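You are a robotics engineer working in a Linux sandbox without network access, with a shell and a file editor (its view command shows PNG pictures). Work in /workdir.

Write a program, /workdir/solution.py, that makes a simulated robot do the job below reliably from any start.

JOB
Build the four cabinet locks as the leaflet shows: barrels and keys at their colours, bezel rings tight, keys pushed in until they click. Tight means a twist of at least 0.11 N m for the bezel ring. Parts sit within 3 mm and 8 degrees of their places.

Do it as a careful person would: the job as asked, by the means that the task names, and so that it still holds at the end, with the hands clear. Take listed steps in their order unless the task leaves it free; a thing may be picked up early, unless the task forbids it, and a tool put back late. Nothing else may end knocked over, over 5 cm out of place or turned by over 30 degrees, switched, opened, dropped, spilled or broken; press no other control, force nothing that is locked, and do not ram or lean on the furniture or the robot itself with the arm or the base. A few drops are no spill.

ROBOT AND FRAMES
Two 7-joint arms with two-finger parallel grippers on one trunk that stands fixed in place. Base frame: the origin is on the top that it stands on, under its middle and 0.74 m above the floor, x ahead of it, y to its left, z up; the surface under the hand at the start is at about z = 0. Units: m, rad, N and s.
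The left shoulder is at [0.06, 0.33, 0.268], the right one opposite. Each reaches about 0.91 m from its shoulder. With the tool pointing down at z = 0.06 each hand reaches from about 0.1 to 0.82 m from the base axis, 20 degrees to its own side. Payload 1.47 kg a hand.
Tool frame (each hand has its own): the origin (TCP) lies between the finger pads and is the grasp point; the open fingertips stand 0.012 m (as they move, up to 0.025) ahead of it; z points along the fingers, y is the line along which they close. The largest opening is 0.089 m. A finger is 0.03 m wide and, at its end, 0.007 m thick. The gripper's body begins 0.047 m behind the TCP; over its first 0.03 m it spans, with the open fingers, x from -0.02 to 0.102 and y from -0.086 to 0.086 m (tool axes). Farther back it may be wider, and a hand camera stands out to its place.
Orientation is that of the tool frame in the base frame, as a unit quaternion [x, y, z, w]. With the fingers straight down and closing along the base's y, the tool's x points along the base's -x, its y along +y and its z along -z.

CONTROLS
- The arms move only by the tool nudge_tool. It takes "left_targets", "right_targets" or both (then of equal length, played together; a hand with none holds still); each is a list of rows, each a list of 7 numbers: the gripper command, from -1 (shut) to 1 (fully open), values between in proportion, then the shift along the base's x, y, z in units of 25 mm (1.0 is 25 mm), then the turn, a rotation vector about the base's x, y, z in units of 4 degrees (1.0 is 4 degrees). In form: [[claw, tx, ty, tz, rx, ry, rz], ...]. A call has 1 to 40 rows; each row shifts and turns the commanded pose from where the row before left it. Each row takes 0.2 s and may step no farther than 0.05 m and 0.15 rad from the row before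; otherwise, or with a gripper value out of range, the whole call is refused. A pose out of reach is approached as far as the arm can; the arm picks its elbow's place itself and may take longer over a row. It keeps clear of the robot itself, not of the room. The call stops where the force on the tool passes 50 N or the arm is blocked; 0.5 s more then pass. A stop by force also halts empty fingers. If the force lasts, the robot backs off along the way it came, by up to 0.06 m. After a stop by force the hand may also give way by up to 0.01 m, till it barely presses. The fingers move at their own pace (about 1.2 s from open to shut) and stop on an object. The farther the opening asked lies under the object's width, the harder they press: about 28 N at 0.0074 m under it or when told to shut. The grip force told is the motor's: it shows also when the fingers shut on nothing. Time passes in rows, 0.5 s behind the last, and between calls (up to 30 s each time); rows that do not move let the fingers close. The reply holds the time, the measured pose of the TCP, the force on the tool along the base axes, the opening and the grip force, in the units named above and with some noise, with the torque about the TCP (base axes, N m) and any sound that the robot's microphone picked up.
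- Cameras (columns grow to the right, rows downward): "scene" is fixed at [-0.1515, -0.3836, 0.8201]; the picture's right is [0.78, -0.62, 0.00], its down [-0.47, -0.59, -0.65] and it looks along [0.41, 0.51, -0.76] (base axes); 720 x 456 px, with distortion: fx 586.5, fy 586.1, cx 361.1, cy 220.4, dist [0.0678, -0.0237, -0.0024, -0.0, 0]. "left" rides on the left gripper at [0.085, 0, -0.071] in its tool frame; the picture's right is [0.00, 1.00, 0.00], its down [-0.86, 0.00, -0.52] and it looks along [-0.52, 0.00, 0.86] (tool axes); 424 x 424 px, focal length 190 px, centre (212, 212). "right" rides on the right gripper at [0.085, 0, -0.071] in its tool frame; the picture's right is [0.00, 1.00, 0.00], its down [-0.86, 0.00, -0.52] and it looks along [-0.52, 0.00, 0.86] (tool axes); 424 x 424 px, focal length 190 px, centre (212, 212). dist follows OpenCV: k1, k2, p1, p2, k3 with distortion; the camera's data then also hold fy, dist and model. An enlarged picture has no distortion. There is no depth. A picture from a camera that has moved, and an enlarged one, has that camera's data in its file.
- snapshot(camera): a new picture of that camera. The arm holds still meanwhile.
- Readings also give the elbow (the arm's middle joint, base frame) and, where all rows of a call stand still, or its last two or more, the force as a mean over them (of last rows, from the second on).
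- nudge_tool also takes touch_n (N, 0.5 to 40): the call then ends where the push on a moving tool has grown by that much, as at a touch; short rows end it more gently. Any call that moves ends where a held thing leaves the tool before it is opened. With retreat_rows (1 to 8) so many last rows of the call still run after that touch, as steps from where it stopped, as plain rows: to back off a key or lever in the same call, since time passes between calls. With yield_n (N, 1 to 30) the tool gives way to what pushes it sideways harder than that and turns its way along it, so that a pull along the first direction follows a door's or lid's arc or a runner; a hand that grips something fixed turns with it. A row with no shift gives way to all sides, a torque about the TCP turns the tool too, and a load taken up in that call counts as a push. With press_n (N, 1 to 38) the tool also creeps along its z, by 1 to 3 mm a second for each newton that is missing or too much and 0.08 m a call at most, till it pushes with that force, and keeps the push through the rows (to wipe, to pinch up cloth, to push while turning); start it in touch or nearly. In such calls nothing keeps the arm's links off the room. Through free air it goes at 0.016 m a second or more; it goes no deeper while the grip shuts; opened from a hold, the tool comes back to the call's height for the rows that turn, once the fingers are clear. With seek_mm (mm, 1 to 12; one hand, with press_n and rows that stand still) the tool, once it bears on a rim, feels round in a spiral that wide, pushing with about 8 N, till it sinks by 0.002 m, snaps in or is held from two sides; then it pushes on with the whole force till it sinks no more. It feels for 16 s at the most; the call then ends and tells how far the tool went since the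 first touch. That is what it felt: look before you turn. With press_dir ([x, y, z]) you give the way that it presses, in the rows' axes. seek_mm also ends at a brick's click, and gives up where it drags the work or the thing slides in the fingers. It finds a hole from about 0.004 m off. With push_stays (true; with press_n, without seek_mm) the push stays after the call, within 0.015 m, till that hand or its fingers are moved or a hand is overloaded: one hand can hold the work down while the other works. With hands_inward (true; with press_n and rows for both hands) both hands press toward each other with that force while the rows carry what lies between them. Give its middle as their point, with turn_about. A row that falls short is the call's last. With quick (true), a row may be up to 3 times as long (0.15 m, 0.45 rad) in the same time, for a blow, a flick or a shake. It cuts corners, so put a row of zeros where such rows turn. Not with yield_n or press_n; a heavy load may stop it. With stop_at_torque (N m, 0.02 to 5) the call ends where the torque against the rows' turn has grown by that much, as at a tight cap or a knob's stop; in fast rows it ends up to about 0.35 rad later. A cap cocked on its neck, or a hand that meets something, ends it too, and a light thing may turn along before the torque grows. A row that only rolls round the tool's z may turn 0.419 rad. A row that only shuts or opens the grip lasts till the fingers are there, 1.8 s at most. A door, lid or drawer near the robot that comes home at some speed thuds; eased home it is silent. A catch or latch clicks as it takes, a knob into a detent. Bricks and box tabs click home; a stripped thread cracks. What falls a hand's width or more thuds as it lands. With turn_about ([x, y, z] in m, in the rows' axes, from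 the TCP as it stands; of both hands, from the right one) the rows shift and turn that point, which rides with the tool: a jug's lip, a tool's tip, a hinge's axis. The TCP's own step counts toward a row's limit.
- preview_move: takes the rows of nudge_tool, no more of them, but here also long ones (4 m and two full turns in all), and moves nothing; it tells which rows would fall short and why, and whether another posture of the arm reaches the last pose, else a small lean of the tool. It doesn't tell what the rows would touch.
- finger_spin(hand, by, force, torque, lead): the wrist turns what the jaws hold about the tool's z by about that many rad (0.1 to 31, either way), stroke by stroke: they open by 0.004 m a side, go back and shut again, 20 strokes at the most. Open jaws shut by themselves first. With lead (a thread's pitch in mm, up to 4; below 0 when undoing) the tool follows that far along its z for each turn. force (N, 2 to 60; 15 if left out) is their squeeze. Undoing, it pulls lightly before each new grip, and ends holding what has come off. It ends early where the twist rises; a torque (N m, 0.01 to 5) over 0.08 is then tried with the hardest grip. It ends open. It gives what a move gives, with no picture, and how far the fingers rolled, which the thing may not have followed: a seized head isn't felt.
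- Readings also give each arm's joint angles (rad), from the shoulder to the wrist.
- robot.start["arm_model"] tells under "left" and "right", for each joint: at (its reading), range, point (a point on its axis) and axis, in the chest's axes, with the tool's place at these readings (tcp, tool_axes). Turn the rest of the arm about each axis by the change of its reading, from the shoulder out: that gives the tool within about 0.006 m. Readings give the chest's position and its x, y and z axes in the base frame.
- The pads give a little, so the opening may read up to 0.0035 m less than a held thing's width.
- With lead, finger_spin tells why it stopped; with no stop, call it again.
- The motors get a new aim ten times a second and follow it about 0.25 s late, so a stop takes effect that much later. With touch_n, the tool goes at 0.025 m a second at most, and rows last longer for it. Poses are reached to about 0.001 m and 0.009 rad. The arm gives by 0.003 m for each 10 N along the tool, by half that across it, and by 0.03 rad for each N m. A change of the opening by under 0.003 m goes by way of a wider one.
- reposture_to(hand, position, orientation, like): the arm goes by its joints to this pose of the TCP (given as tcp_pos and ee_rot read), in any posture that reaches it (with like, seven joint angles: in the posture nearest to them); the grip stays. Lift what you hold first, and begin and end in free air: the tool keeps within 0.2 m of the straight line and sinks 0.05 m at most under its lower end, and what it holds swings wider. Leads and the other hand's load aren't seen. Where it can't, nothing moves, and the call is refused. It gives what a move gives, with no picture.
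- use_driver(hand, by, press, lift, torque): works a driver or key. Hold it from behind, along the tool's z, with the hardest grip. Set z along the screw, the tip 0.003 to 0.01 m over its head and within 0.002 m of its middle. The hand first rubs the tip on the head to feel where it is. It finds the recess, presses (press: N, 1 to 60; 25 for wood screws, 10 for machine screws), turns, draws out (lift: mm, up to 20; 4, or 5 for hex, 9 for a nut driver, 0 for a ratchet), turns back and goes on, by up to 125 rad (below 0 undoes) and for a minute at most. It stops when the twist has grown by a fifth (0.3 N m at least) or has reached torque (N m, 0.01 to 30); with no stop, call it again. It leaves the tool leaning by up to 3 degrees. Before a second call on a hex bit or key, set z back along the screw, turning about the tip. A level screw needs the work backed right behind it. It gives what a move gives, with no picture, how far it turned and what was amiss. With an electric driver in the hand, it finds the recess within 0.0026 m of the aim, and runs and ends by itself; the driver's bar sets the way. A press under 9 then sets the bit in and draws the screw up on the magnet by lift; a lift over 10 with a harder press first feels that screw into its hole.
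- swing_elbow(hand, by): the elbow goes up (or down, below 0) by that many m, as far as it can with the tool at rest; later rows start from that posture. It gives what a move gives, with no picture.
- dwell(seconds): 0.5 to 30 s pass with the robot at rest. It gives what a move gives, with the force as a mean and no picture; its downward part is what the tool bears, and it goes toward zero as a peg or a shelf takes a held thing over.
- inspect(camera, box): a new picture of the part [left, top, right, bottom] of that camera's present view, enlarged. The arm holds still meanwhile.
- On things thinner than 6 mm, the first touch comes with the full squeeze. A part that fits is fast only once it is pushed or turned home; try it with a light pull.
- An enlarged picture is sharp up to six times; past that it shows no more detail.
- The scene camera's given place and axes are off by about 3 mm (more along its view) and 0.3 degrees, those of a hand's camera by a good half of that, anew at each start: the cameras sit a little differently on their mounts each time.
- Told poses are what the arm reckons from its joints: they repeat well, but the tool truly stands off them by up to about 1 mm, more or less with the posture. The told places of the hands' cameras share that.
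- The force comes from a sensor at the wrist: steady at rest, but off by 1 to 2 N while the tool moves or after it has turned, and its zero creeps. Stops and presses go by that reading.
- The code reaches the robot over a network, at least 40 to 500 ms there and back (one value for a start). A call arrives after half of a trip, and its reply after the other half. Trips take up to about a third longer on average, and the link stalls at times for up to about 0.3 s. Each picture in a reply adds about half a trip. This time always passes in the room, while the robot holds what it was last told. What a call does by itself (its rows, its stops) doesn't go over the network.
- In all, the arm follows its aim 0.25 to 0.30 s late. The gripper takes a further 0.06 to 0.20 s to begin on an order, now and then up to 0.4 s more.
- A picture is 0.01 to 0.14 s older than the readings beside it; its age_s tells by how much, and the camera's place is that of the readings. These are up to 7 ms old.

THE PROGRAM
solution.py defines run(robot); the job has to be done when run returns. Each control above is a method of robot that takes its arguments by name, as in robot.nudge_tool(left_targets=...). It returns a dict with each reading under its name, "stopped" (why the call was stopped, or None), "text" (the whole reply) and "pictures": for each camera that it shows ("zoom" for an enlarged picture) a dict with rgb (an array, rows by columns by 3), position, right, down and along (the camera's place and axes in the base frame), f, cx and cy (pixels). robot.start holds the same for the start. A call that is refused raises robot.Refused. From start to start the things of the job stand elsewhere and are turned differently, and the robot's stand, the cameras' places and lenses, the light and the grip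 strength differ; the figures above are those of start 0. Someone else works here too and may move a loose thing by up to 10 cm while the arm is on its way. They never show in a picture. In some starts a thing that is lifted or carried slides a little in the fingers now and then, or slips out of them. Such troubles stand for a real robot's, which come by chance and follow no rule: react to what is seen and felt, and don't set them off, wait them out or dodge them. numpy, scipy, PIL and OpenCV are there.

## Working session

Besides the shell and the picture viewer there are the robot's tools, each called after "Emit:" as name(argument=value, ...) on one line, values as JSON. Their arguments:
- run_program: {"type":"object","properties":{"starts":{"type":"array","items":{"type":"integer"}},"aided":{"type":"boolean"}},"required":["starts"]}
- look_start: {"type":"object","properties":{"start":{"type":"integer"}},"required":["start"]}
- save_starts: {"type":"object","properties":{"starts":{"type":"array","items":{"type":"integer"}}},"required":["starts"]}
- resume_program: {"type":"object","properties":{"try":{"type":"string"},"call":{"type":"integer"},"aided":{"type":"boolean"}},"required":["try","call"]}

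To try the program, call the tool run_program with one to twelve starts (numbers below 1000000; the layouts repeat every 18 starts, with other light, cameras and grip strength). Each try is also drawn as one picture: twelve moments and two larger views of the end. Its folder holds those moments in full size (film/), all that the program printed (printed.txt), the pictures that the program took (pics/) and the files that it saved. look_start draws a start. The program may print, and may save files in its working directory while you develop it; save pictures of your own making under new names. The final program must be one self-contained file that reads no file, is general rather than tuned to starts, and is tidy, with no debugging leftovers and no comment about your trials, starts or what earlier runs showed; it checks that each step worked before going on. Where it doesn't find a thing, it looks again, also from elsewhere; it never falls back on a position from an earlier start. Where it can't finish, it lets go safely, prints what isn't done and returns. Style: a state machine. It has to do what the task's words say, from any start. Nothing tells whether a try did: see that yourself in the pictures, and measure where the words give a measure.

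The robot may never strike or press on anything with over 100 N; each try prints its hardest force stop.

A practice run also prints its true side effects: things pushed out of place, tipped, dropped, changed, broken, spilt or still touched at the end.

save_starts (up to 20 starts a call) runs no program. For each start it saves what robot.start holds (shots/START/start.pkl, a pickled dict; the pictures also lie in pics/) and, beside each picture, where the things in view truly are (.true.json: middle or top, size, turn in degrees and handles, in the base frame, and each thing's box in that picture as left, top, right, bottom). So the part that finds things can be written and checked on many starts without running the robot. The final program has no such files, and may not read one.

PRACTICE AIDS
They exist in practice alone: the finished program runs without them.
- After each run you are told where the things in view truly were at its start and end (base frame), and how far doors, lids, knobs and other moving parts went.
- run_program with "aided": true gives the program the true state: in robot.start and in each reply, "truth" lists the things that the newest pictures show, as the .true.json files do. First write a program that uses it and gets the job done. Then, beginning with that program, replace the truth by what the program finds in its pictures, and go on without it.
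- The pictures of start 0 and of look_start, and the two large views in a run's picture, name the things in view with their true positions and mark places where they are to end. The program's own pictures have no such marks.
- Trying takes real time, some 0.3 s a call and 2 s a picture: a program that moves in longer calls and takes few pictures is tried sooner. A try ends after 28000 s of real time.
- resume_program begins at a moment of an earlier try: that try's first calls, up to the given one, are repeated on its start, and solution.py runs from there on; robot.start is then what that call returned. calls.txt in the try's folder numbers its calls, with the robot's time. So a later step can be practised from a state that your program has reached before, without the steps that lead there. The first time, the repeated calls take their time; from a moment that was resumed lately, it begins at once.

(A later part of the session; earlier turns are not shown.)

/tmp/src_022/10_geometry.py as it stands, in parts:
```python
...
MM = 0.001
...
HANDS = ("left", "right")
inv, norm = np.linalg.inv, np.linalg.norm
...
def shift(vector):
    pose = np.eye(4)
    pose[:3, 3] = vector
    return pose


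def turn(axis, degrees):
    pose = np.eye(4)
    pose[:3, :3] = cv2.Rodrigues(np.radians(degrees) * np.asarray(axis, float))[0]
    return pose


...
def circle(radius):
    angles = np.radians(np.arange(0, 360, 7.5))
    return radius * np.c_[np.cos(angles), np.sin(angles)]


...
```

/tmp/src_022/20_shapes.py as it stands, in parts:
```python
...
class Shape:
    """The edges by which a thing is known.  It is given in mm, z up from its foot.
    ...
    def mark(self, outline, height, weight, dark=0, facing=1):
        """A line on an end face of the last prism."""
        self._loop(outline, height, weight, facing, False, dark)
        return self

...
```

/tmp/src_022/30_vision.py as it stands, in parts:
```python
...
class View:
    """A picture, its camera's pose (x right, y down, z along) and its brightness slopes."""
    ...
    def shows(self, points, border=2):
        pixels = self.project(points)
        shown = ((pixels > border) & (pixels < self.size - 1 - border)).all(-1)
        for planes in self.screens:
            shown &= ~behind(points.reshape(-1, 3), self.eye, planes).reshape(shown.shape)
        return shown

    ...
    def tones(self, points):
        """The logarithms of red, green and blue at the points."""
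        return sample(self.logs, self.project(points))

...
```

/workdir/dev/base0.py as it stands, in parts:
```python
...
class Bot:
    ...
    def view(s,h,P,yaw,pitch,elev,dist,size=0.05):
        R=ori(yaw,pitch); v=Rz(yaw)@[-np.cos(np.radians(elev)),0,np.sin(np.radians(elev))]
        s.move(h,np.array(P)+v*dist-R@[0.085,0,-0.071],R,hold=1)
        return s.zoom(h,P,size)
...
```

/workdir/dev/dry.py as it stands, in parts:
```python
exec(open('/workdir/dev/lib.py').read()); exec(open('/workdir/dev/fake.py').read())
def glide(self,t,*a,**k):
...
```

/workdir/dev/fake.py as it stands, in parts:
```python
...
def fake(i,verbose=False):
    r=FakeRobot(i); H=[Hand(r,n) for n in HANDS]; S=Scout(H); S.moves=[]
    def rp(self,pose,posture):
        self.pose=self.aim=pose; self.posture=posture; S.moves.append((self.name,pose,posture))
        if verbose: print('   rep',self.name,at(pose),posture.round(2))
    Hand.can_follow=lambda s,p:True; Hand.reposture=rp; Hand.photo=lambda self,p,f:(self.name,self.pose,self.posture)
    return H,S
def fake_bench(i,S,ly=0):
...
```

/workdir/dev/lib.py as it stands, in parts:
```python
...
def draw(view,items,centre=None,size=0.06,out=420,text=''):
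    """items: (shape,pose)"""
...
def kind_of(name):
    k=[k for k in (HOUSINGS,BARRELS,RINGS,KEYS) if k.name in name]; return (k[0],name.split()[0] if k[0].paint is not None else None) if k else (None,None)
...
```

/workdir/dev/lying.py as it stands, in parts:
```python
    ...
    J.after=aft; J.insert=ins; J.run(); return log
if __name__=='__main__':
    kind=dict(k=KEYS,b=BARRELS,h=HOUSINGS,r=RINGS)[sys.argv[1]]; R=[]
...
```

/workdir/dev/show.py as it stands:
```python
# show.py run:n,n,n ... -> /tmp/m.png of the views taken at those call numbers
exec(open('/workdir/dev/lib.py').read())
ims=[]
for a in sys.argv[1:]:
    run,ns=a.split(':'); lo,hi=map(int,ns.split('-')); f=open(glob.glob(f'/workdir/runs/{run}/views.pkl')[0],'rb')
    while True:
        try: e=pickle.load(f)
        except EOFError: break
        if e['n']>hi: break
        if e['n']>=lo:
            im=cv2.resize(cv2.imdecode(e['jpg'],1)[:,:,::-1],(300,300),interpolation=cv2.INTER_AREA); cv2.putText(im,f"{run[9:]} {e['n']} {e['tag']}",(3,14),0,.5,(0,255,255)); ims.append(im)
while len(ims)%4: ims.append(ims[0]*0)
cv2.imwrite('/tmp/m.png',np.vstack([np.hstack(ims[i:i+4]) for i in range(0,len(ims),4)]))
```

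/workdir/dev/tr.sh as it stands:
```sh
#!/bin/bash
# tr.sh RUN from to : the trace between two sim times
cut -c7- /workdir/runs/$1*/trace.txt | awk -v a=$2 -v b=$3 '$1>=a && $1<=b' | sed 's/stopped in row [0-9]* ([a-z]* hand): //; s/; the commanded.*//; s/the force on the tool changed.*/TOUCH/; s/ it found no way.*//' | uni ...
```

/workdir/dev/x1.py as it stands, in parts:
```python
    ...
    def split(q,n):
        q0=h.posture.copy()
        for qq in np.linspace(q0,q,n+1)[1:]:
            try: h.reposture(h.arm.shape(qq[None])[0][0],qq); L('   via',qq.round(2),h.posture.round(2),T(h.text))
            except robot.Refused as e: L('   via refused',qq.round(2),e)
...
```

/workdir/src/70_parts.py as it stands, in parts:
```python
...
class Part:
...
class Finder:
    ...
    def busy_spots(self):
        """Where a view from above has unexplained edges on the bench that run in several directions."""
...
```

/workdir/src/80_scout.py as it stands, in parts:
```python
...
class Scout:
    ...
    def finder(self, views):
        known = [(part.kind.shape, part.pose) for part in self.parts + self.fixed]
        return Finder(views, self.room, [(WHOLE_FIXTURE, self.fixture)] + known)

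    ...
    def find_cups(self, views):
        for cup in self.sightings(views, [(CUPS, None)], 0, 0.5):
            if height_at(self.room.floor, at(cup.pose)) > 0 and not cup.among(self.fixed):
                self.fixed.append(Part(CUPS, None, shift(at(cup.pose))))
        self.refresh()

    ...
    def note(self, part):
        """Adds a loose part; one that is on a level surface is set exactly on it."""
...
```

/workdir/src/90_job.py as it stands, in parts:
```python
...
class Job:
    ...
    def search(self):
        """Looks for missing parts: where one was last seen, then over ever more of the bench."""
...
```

```bash
cd /workdir && grep -E "! (225|232|241|248|257|264|273) " runs/029_start10/trace.txt | cut -c14-200; ls runs/029_start10 runs/029_start10/film | head -30 | paste -sd' '; ls runs/029_start10/pics | head -3; ls runs/029_start10/pics | wc -l; grep -E "^(22[2-5]|23[0-2])\b" runs/029_start10/calls.txt | cut -c1-330; timeout 200 python dev/show.py 029_start10:228-236 029_start5:206-236 029_start17:196-200
```

```text
 ! 225 nudge_tool stopped in row 12 (left hand): the force on the tool changed by as much as was asked; the commanded pose now lies on the row's line, as far along as the tool got 
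 ! 232 nudge_tool stopped in row 11 (left hand): the force on the tool changed by as much as was asked; the commanded pose now lies on the row's line, as far along as the tool got 
 ! 241 nudge_tool stopped in row 12 (left hand): the force on the tool changed by as much as was asked; the commanded pose now lies on the row's line, as far along as the tool got 
 ! 248 nudge_tool stopped in row 11 (left hand): the force on the tool changed by as much as was asked; the commanded pose now lies on the row's line, as far along as the tool got 
 ! 257 nudge_tool stopped in row 11 (left hand): the force on the tool changed by as much as was asked; the commanded pose now lies on the row's line, as far along as the tool got 
 ! 264 nudge_tool stopped in row 11 (left hand): the force on the tool changed by as much as was asked; the commanded pose now lies on the row's line, as far along as the tool got 
 ! 273 nudge_tool stopped in row 12 (left hand): the force on the tool changed by as much as was asked; the commanded pose now lies on the row's line, as far along as the tool got 
runs/029_start10: calls.txt film film.png pics printed.txt solution.py trace.txt views.pkl  runs/029_start10/film: 00_0s.png 01_35s.png 02_88s.png 03_137s.png 04_223s.png 05_336s.png 06_520s.png 07_719s.png 08_887s.png 09_1112s.png 10_1421s.png 11_1591s.png
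000_left.json
000_left.png
000_right.json
388
222 355.9 s reposture_to
223 356.0 s preview_move
224 357.4 s nudge_tool
225 360.4 s nudge_tool
230 368.2 s preview_move
231 369.6 s nudge_tool
232 372.4 s nudge_tool
```

View /tmp/m.png

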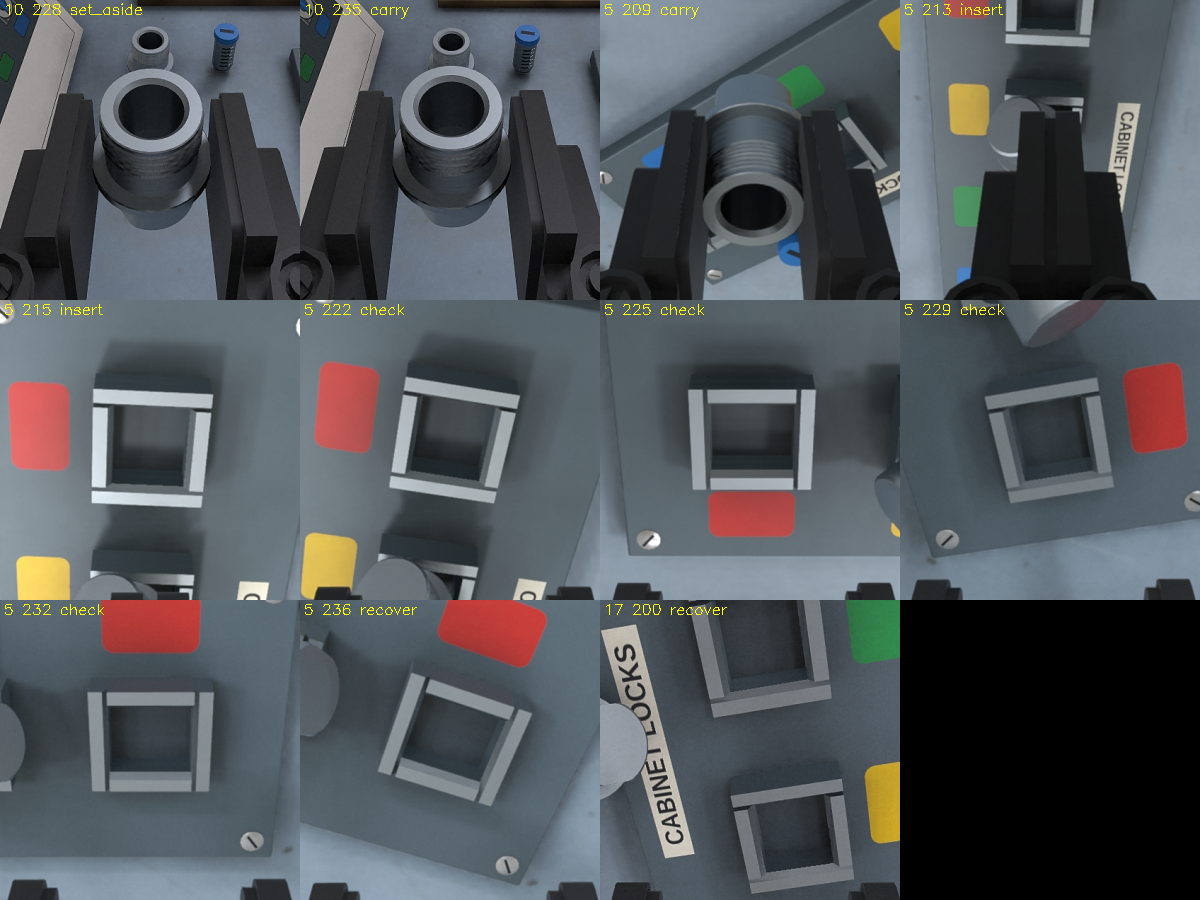

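```bash
cd /workdir && cat > dev/srch.py <<'E'
exec(open('/workdir/dev/lib.py').read()); exec(open('/workdir/dev/fake.py').read())
import re
def load(run,hi):
    f=open(f'/workdir/runs/{run}/views.pkl','rb'); out=[]
    while True:
        try: e=pickle.load(f)
        except EOFError: break
        if e['n']>hi: break
        e['v']=View(cv2.imdecode(e.pop('jpg'),1),e['cam'],e['f'],e['c'],e['screens'],e['grey']); out.append(e)
    for h in HANDS:
        l=[e for e in out if e['hand']==h][-1]; m=inv(l['pose'])@l['cam']
        for e in out:
            if e['hand']==h and e['tag']=='survey': e['v'].camera=e['pose']@m; e['v'].grey=l['grey']
    return out
def state(run,hi,lost):
    E=load(run,hi); i=int(run.split('start')[1])%18; H,S=fake(i); fake_bench(i,S)
    tr=open(f'/workdir/runs/{run}/trace.txt').read(); tr=tr[:tr.index('PICK')]
    m=re.search(r'fixture (\[.*?\]) tilt \S+ yaw (\S+)',tr); S.fixture=shift(np.array(eval(m[1]))/1000)@turn(Z,float(m[2]))
    for m in re.finditer(r'note #\d+ (.*?) (\[.*?\]) tilt (\S+) yaw (\S+)',tr):
        p=np.array(eval(m[2]))/1000
        if norm(p[:2]-lost)>.02: S.note(Part(*kind_of(m[1]),shift(p)@turn(Z,float(m[4]))@turn(Y,float(m[3])),1))
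    old=[e['v'] for e in E if e['tag']=='survey'][:12]; S.find_cups(old)
    return E,S,old,[e['v'] for e in E if e['tag']=='search' and e['v'].eye[2]>.3]
CASES=[('029_start5',296,(.238,-.07),(.292,-.02),(.296,.032)),('029_start17',248,(.305,.048),(.347,.04),(.303,.049))]
if __name__=='__main__':
  for run,hi,lost,true,last in CASES:
    E,S,old,new=state(run,hi,lost); sp=[S.finder([v]).busy_spots() for v in new]; so=np.concatenate([np.reshape(S.finder([v]).busy_spots(),(-1,3)) for v in old])
    print(run,[len(s) for s in sp],len(so))
    print([(int(norm(p[:2]-true)*1000),int(norm(p[:2]-last)*1000),int(cdist([p],so).min()*1000)) for p in sp[0]])
    cv2.imwrite(f'/tmp/{run}.png',draw(new[0],[(Shape(0).mark(circle(5),0,1),shift(p)) for p in sp[0]],out=520))
  cv2.imwrite('/tmp/m.png',np.hstack([cv2.imread(f'/tmp/{c[0]}.png') for c in CASES]))
E
timeout 400 python dev/srch.py; sed -n 1,110p src/30_vision.py
```

```text
029_start5 [22, 5, 30, 16, 2, 28, 11, 4, 25, 19, 5, 13, 8] 160
[(204, 169, 4), (159, 118, 1), (95, 52, 0), (51, 0, 1), (60, 112, 0), (31, 25, 13), (7, 59, 3), (90, 50, 0), (53, 94, 1), (152, 102, 3), (25, 30, 20), (183, 132, 1), (166, 121, 0), (121, 116, 0), (68, 114, 1), (41, 75, 0), (182, 130, 0), (148, 96, 0), (42, 92, 0), (75, 25, 0), (82, 133, 2), (149, 99, 47)]
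029_start17 [20, 3, 17, 9, 4, 28, 14, 2, 21, 10, 4, 13, 8] 142
[(21, 32, 12), (125, 120, 0), (8, 52, 25), (182, 160, 5), (54, 30, 1), (104, 82, 2), (155, 125, 2), (20, 38, 2), (60, 26, 5), (94, 87, 11), (107, 120, 2), (99, 135, 2), (59, 104, 2), (168, 130, 1), (41, 40, 9), (25, 54, 24), (139, 124, 2), (67, 46, 7), (68, 66, 2), (34, 12, 9)]
# ---------------------------------------------------------------------------- pictures

PAD = 80
CAMERA_PLAY = 0.5 * MM
THIRDS = np.full(3, 1 / 3, np.float32)
BENCH_GREY = np.float32([-0.1, 0, 0.07])


class View:
    """A picture, its camera's pose (x right, y down, z along) and its brightness slopes."""

    def __init__(self, rgb, camera, focal, centre, screens=(), grey=BENCH_GREY, owner=None):
        self.rgb, self.camera, self.focal, self.centre = rgb, camera, focal, np.array(centre)
        self.screens, self.grey, self.owner = screens, grey, owner
        self.size = np.array(rgb.shape[1::-1])

    eye = property(lambda self: at(self.camera))
    logs = property(lambda self: self.developed()[0])
    slopes = property(lambda self: self.developed()[1])
    faint = property(lambda self: self.developed()[2])

    @functools.lru_cache(maxsize=6)
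    def developed(self):
        """The logarithms of the colours, their slopes, and the slope of a faint edge."""
        logs = cv2.GaussianBlur(np.log(self.rgb.astype(np.float32) + 15), (0, 0), 0.8)
        du, dv = (cv2.Scharr(logs, cv2.CV_32F, *order, scale=1 / 32) for order in ((1, 0), (0, 1)))
        return logs, (du, dv), 0.004 + 2 * float(np.median(np.hypot(du[::3, ::3], dv[::3, ::3])))

    def project(self, points):
        local = (points - self.eye) @ self.camera[:3, :3]
        return self.centre - 0.5 + self.focal * local[..., :2] / np.maximum(local[..., 2:], 1e-3)

    def on_level(self, pixels, height):
        """Where the rays through the pixels meet a level plane."""
        flat = (np.atleast_2d(pixels) + 0.5 - self.centre) / self.focal
        rays = raised(flat, 1) @ self.camera[:3, :3].T
        return self.eye + rays * (height - self.eye[2]) / rays[:, 2:]

    def grain(self, point):
        """The size of a pixel at that point."""
        return (point - self.eye) @ self.camera[:3, 2] / self.focal

    def shows(self, points, border=2):
        pixels = self.project(points)
        shown = ((pixels > border) & (pixels < self.size - 1 - border)).all(-1)
        for planes in self.screens:
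            shown &= ~behind(points.reshape(-1, 3), self.eye, planes).reshape(shown.shape)
        return shown

    def coarse(self, point, grain=0.55 * MM):
        """The same view, reduced until a pixel at the point is about that large."""
        side = 16 * max(4, round(self.size[0] * self.grain(point) / grain / 16))
        return self.reduced(side) if side < 0.8 * self.size[0] else self

    @functools.lru_cache(maxsize=4)
    def reduced(self, side):
        scale = side / self.size[0]
        rgb = cv2.resize(self.rgb.astype(np.float32), (side, side), interpolation=cv2.INTER_AREA)
        return View(rgb, self.camera, self.focal * scale, self.centre * scale, self.screens, self.grey)

    def tones(self, points):
        """The logarithms of red, green and blue at the points."""
        return sample(self.logs, self.project(points))

    def tint(self, colour):
        """1 where the picture has that colour, else 0."""
        return self.masks()[colour].astype(np.float32)

    def tint_around(self, colour, pixel, radius):
        return cv2.getRectSubPix(self.tint(colour), (2 * radius + 1,) * 2, np.clip(pixel, 0, self.size - 1).tolist())

    @functools.lru_cache(maxsize=6)
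    def masks(self):
        logs = self.logs - self.grey
        red, blue = (logs[..., k] - logs[..., 1] for k in (0, 2))
        yellowish = -blue - 1.5 * red > 0.1
        return {"red": (red > 0.38) & (red + blue > 0.3),
                "yellow": yellowish & (red > 0) & (blue < -0.38),
                "green": (red < -0.1) & (blue < -0.07) & (red + blue < -0.3),
                "blue": (blue - red > 0.28) & (blue > 0.12),
                "wood": ~yellowish & (red > 0.17) & (blue < -0.18) & (red - blue > 0.45) & (red + blue < 0.22)}

    def edges(self, shape, pose):
        """The shape's visible samples: points, pixels, normals, weights, dark sides."""
        rows = shape.outline(pose, self.eye)
        rows = rows[self.shows(rows[:, :3])]
        pixels = self.project(rows[:, :3])
        along = self.project(rows[:, :3] + 0.1 * MM * rows[:, 3:6]) - pixels
        length = norm(along, axis=1) * self.grain(at(pose)) / (0.1 * MM)
        weights = rows[:, 6] * np.minimum(length, 1) * shape.spacing / MM
        return rows[:, :3], pixels, unit(along)[:, ::-1] * [-1, 1], weights, rows[:, 7] > 0

    def strength(self, pixels, normals, dark, offsets):
        """How strong an edge runs across each normal, at each offset along it."""
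        spots = pixels[:, None] + normals[:, None] * offsets[:, None]
        du, dv = (sample(slope, spots) for slope in self.slopes)
        nu, nv = normals[:, :1, None], normals[:, 1:, None]
        across = du * nu + dv * nv
        return edge_strength(across, dv * nu - du * nv) * (~dark[:, None] | (across @ THIRDS > 0))

    @functools.lru_cache(maxsize=2)
    def fields(self):
        """Per pixel, 0..255 for an edge in each of 16 directions: any edge, and dark to light."""
        du, dv = self.slopes
        slope = np.sqrt((du * du + dv * dv) @ THIRDS)
        scale = 255 / (0.5 * cv2.dilate(slope, np.ones((5, 5), np.uint8)) + 0.5 * slope + self.faint)
        plain, rising, falling = [], [], []
        for c, s in circle(1)[:24:3].tolist():
            across = du * c + dv * s
            plain.append(np.pad((scale * edge_strength(across, dv * c - du * s)).astype(np.uint8), PAD))
```

View /tmp/m.png

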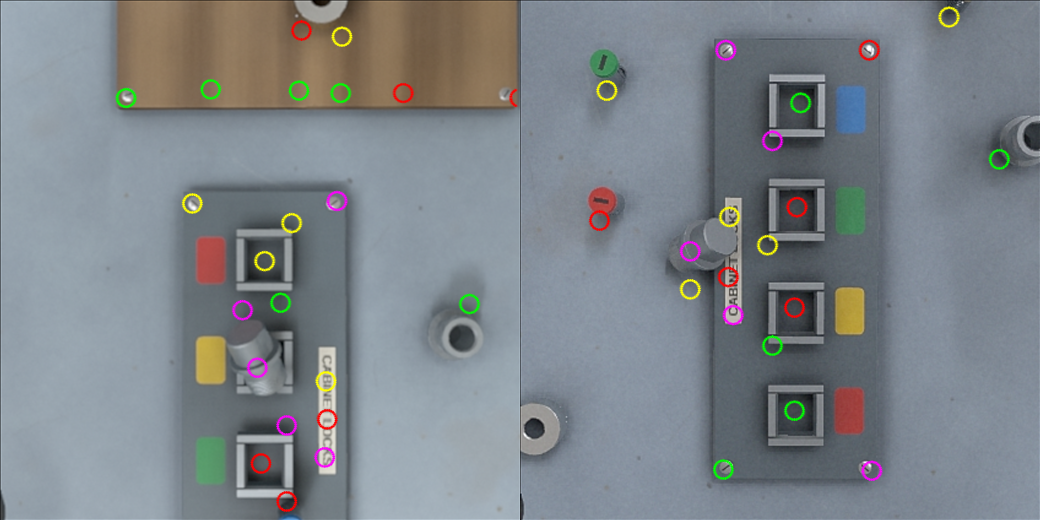

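```bash
cd /workdir && cat > /tmp/c.py <<'E'
__name__='x'; exec(open('/workdir/dev/srch.py').read())
def change(view,earlier,spot):
    ticks=np.arange(-22,23)*MM
    patch=spot+np.stack(np.meshgrid(ticks,ticks,0.0),-1)[:,:,0]
    core=patch[7:-7,7:-7]
    return 1-max([cv2.matchTemplate(o.tones(patch),view.tones(core),cv2.TM_CCOEFF_NORMED).max() for o in earlier if o.shows(spot)],default=0.5)
for run,hi,lost,true,last in CASES:
    E,S,old,new=state(run,hi,lost); t0=time.time()
    R=sorted([(round(float(change(v,old,p)),2),k,int(norm(p[:2]-true)*1000),(p[:2]*1000).astype(int).tolist(),bool(v.shows(p,25))) for k,v in enumerate(new) for p in S.finder([v]).busy_spots()],reverse=True)
    print(run,len(R),time.time()-t0,np.percentile([r[0] for r in R],[50,75,90])); print(R[:16]); print([r[:3] for r in R if r[2]<20])
E
timeout 400 python /tmp/c.py; grep -n "def sample" -A6 src/30_vision.py
```

```text
029_start5 188 2.0515177249908447 [0.02  0.105 0.32 ]
[(0.84, 8, 10, [292, -30], False), (0.82, 5, 2, [293, -22], True), (0.81, 9, 287, [565, 69], True), (0.8, 9, 303, [587, 47], True), (0.79, 0, 7, [292, -27], True), (0.76, 9, 308, [587, 69], True), (0.74, 9, 329, [609, 68], True), (0.71, 5, 234, [246, -250], False), (0.64, 5, 18, [293, -1], True), (0.6, 12, 333, [563, 172], False), (0.51, 11, 197, [329, 173], False), (0.51, 9, 207, [345, 180], False), (0.46, 5, 258, [408, -250], False), (0.39, 11, 294, [430, 240], False), (0.38, 3, 331, [412, -329], True), (0.35, 0, 204, [438, 122], False)]
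[(0.84, 8, 10), (0.82, 5, 2), (0.79, 0, 7), (0.64, 5, 18)]
029_start17 153 1.972564935684204 [0.05  0.17  0.428]
[(0.67, 9, 29, [351, 69], False), (0.67, 2, 256, [425, -204], False), (0.6, 9, 11, [352, 29], False), (0.6, 3, 255, [388, -212], True), (0.57, 11, 311, [435, 338], False), (0.57, 8, 35, [311, 39], True), (0.55, 5, 13, [336, 31], False), (0.54, 5, 296, [437, -241], False), (0.53, 3, 267, [414, -218], True), (0.52, 8, 14, [355, 27], True), (0.48, 3, 259, [360, -219], False), (0.48, 0, 8, [354, 43], True), (0.47, 9, 17, [362, 49], False), (0.46, 3, 249, [416, -199], True), (0.46, 0, 34, [312, 39], True), (0.43, 8, 11, [355, 48], True)]
[(0.6, 9, 11), (0.55, 5, 13), (0.52, 8, 14), (0.48, 0, 8), (0.47, 9, 17), (0.43, 8, 11), (0.42, 8, 12)]
116:def sample(image, pixels):
117-    grid = pixels.reshape(-1, pixels.shape[-2], 2).astype(np.float32)
118-    values = cv2.remap(image, grid, None, cv2.INTER_LINEAR, borderMode=cv2.BORDER_REPLICATE)
119-    return values.reshape(pixels.shape[:-1] + image.shape[2:])
120-
121-
122-def edge_strength(across, along):
```

```bash
cd /workdir && python - <<'E'
import cv2,numpy as np
a=cv2.imread('runs/029_start10/film/05_336s.png'); print(a.shape); cv2.imwrite('/tmp/m.png',a)
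E
grep -h "grasp" runs/0{19,21,22,28,29}*/trace.txt | awk '{for(i=1;i<=NF;i++) if($i=="tilt") t=$(i+1); print t}' | sort -n | uniq -c | paste -sd' '
```

```text
(400, 640, 3)
      1 30.0      12 60.0      12 75.0      44 90.0      27 105.0      54 120.0       8 135.0      16 150.0       7 158.0      17 165.0      28 172.0     483 180.0
```

View /tmp/m.png

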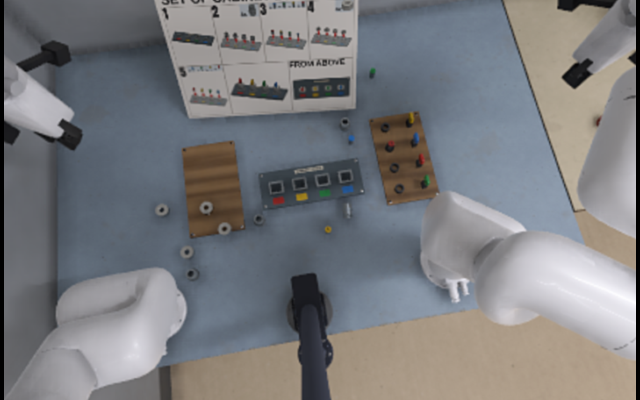

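```bash
cd /workdir && for f in runs/0{16,19,21,22,24,28,29}*/trace.txt; do awk '/grasp/{g=$0; sub(/.*held/,"",g); sub(/ yaw.*/,"",g)} /[A-Z] #/{st=$3; k=$NF} /feel/&&st=="SET_ASIDE"&&g~/tilt (105|120)/{print k,g,"left",$6}' $f; done | sed 's/-0\.0/0.0/g' | sort | awk '{k=$1" "$2$3$4" "$6; a[k]=a[k]" "$NF} END{for(k in a) print k":"a[k]}' | sort | cut -c1-140
```

```text
barrel [-14.2,0.0,23.8] 105.0: 4.2
barrel [-2.7,0.0,27.3] 120.0: 4.8
barrel [-2.7,0.0,27.4] 120.0: 3.0
barrel [-2.7,0.0,29.4] 120.0: 2.3 2.4 2.5
barrel [-4.2,0.0,23.8] 105.0: 6.7 8.2
barrel [-4.2,0.0,27.6] 105.0: 4.1
barrel [-6.7,0.0,27.4] 120.0: 6.3
barrel [-8.2,0.0,23.8] 105.0: 3.7 3.9 5.3
barrel [-8.2,0.0,27.6] 105.0: 4.5
barrel [2.7,0.0,27.4] 120.0: 3.6
housing [-19.9,0.0,23.0] 120.0: 2.7 2.8 2.9 3.2 3.2 3.4 4.5
housing [-21.5,0.0,22.6] 105.0: 1.7 1.8 2.4 2.7 2.9 3.1 3.3
housing [-23.9,0.0,19.0] 120.0: 3.9
housing [-4.6,0.0,23.4] 105.0: 3.4
housing [1.3,0.0,19.2] 120.0: 3.0
housing [1.4,0.0,19.6] 105.0: 14.2 15.0 15.1 15.2 15.3 15.3 15.3 15.4 15.7
key [-13.5,0.0,22.0] 120.0: 1.8
key [-13.5,0.0,23.8] 120.0: 0.8 1.1
key [13.0,0.0,22.0] 120.0: 19.6
key [13.0,0.0,23.8] 105.0: 3.2 3.6 32.5
key [13.0,0.0,23.8] 120.0: 3.9
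key [13.5,0.0,23.8] 120.0: 2.2 6.8
ring [-10.3,0.0,18.2] 105.0: 12.2
```

```bash
cd /workdir && grep -H "left the tool" runs/0{24,28,29}*/trace.txt | grep "  ! " | cut -c6-100 | sed 's/.trace.txt//'; dev/tr.sh 029_start5 4255 4285 | cut -c1-120 | head; dev/tr.sh 029_start5 4635 4655 | cut -c1-120| head; grep -E "MISHAP|TRUE.*housing" runs/029_start5/trace.txt | cut -c7-90 | sed -n 2,22p
```

```text
024_start118:  550   453   ! 320 reposture_to stopped (right hand): the held thing le
028_start111: 1112  1003   ! 604 nudge_tool stopped in row 2 (left hand): the held th
028_start92: 1268  1156   ! 713 nudge_tool stopped in row 2 (left hand): the held thi
028_start92: 1364  1263   ! 795 nudge_tool stopped in row 2 (left hand): the held thi
028_start92: 1420  1323   ! 833 nudge_tool stopped in row 1 (right hand): the held th
029_start5:  419   312   ! 216 nudge_tool stopped in row 1 (right hand): the held thi
029_start5: 2990  2200   ! 1259 reposture_to stopped (right hand): the held thing lef
029_start5: 3675  2694   ! 1550 reposture_to stopped (left hand): the held thing left
029_start5: 5834  4274   ! 2410 nudge_tool stopped in row 3 (right hand): the held th
029_start5: 6224  4658   ! 2593 nudge_tool stopped in row 3 (left hand): the held thi
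 4260   note #2400 blue barrel [358.5, -112.1, 7.3] tilt 87.3 yaw 26.9 0.71
 4260   examined #2400 [358.2, -111.3, 7.2]
 4260 PICK #2400 blue blue barrel
 4264   grasp right [371.8, -105.3, 30.4] tilt 152.7 yaw 26.9 held [-2.7, 0.0, 27.3] tilt 120.0 yaw -0.0 q [0.54, 0.36, 
 4266   sight #2405 blue barrel [0.4, 0.0, 0.0] 0.83
 4270   feel #2407 left -0.3 off [0.1, -0.2] F [-0.4, 0.1, 0.0] w 23.1
 4272   shut 14.5 F [-0.3, 0.2, 0.2]
 4274   ! 2410 nudge_tool the held thing left the tool
 4274 MISHAP the right hand was stopped: the held thing left the tool
 4274 RECOVER #2410 blue blue barrel
 4641   note #2581 bezel ring [546.9, 158.4, 6.5] tilt 0.0 yaw -146.9 0.88
 4641   examined #2581 [558.1, 156.7, 20.0]
 4641 SEARCH #2581 blue bezel ring
 4641 PICK #2581 blue bezel ring
 4649   grasp left [546.9, 158.4, 28.0] tilt 180.0 yaw 93.1 held [-0.0, 0.0, 21.5] tilt 180.0 yaw -120.0 q [0.37, 0.32, 
 4652   sight #2588 bezel ring [0.0, -0.4, 0.0] 0.90
 4654   feel #2590 left 0.3 off [0.5, -0.5] F [-0.1, -0.3, -0.1] w 38.0
  310   TRUE [0.292, -0.02, 0.032] 119 lock housing
  312 MISHAP the right hand was stopped: stopped in row 1 (right hand): the held thi
  334 MISHAP the housing does not sit in its place
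  783 MISHAP the housing is no longer in the fingers
  791   TRUE [0.369, -0.008, 0.014] 100 lock housing
 1268   TRUE [0.429, -0.002, 0.014] 90 lock housing
 2200 MISHAP the right arm was stopped: stopped (right hand): the held thing left th
 2206   TRUE [0.395, 0.049, 0.014] 100 lock housing
 2223 MISHAP the housing does not sit in its place
 2328 MISHAP the housing is no longer in the fingers
 2335   TRUE [0.301, -0.03, 0.031] 129 lock housing
 2380 MISHAP the housing is no longer in the fingers
 2387   TRUE [0.368, -0.102, 0.014] 77 lock housing
 2631   TRUE [0.43, 0.041, 0.014] 90 lock housing
 2694 MISHAP the left arm was stopped: stopped (left hand): the held thing left the 
 2702   TRUE [0.374, -0.166, 0.014] 90 lock housing
 3403 MISHAP the housing is not where it was
 3650 MISHAP the housing is not where it was
 4230 MISHAP the blue barrel is no longer in the fingers
 4239   TRUE [0.387, -0.169, 0.014] 100 lock housing
 4274 MISHAP the right hand was stopped: stopped in row 3 (right hand): the held thi
```

```bash
cd /workdir && dev/tr.sh 029_start5 2694 4000 | grep -E "note|MISHAP|sight|grasp|examined.*\[3[5-9].\.., -1[4-9]|PICK" | cut -c1-130 | head -24; dev/tr.sh 029_start5 2200 2400 | grep -E "note|DROP|PICK" | cut -c1-110
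```

```text
 2694 MISHAP the left arm was stopped: stopped (left hand): the held thing left the tool
 2874   examined #1643 [374.5, -167.2, 16.2]
 3142 PICK #1798 red housing
 3159   grasp right [109.6, 192.6, 48.0] tilt 165.0 yaw -36.7 held [4.1, -0.0, 30.5] tilt 165.0 yaw 60.9 q [1.33, 0.23, 0.04, 2.13
 3160   sight #1803 housing [0.4, -0.4, 0.0] 0.79
 3174   sight #1816 nest [0.0, 0.7, 0.0] 0.92
 3190 PICK #1827 yellow housing
 3196   grasp left [456.9, 316.8, 44.5] tilt 180.0 yaw -36.6 held [0.0, 0.0, 27.0] tilt 180.0 yaw 90.0 q [0.02, -0.06, 0.01, 2.47,
 3197   sight #1832 housing [0.2, 0.1, -0.0] 0.77
 3211   sight #1845 nest [0.1, -0.2, -0.0] 0.88
 3384   note #1932 housing [374.1, -166.4, 14.0] tilt 89.8 yaw 85.9 0.52
 3384   examined #1932 [374.6, -167.4, 15.5]
 3384 PICK #1932 green housing
 3400   grasp right [374.7, -157.9, 31.4] tilt 150.2 yaw 85.9 held [1.3, 0.0, 19.3] tilt 120.0 yaw -0.0 q [0.7, 0.18, 0.07, 2.21, 
 3403   sight #1937 housing [-0.5, -0.3, 0.0] 0.00
 3403 MISHAP the housing is not where it was
 3415   examined #1944 [374.1, -166.4, 14.0]
 3448   examined #1958 [369.9, -159.1, 14.2]
 3631   note #2042 housing [374.0, -166.1, 14.0] tilt 89.7 yaw 85.2 0.49
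 3631   examined #2042 [373.8, -165.2, 16.1]
 3631 PICK #2042 green housing
 3648   grasp right [374.7, -157.7, 31.4] tilt 150.3 yaw 85.2 held [1.3, 0.0, 19.2] tilt 120.0 yaw -0.0 q [0.75, 0.18, 0.02, 2.21,
 3650   sight #2047 housing [-0.3, -0.5, -0.0] 0.03
 3650 MISHAP the housing is not where it was
 2244   note #1286 housing [291.9, -20.0, 33.3] tilt 119.7 yaw 114.9 0.54
 2273   note #1297 housing [394.1, 48.2, 13.7] tilt 100.4 yaw -161.0 0.69
 2273 PICK #1297 green blue barrel
 2304   note #1322 blue barrel [371.0, -139.4, 17.0] tilt 0.0 yaw -138.3 0.77
 2304 PICK #1322 green housing
 2328 DROPPED housing
 2350   note #1347 housing [301.7, -30.1, 33.3] tilt 128.9 yaw -56.2 0.56
 2350 PICK #1347 blue housing
 2380 DROPPED housing
```

```bash
cd /workdir && timeout 200 python dev/show.py 029_start5:1638-1643 029_start5:1922-1944
```

```text
(no output)
```

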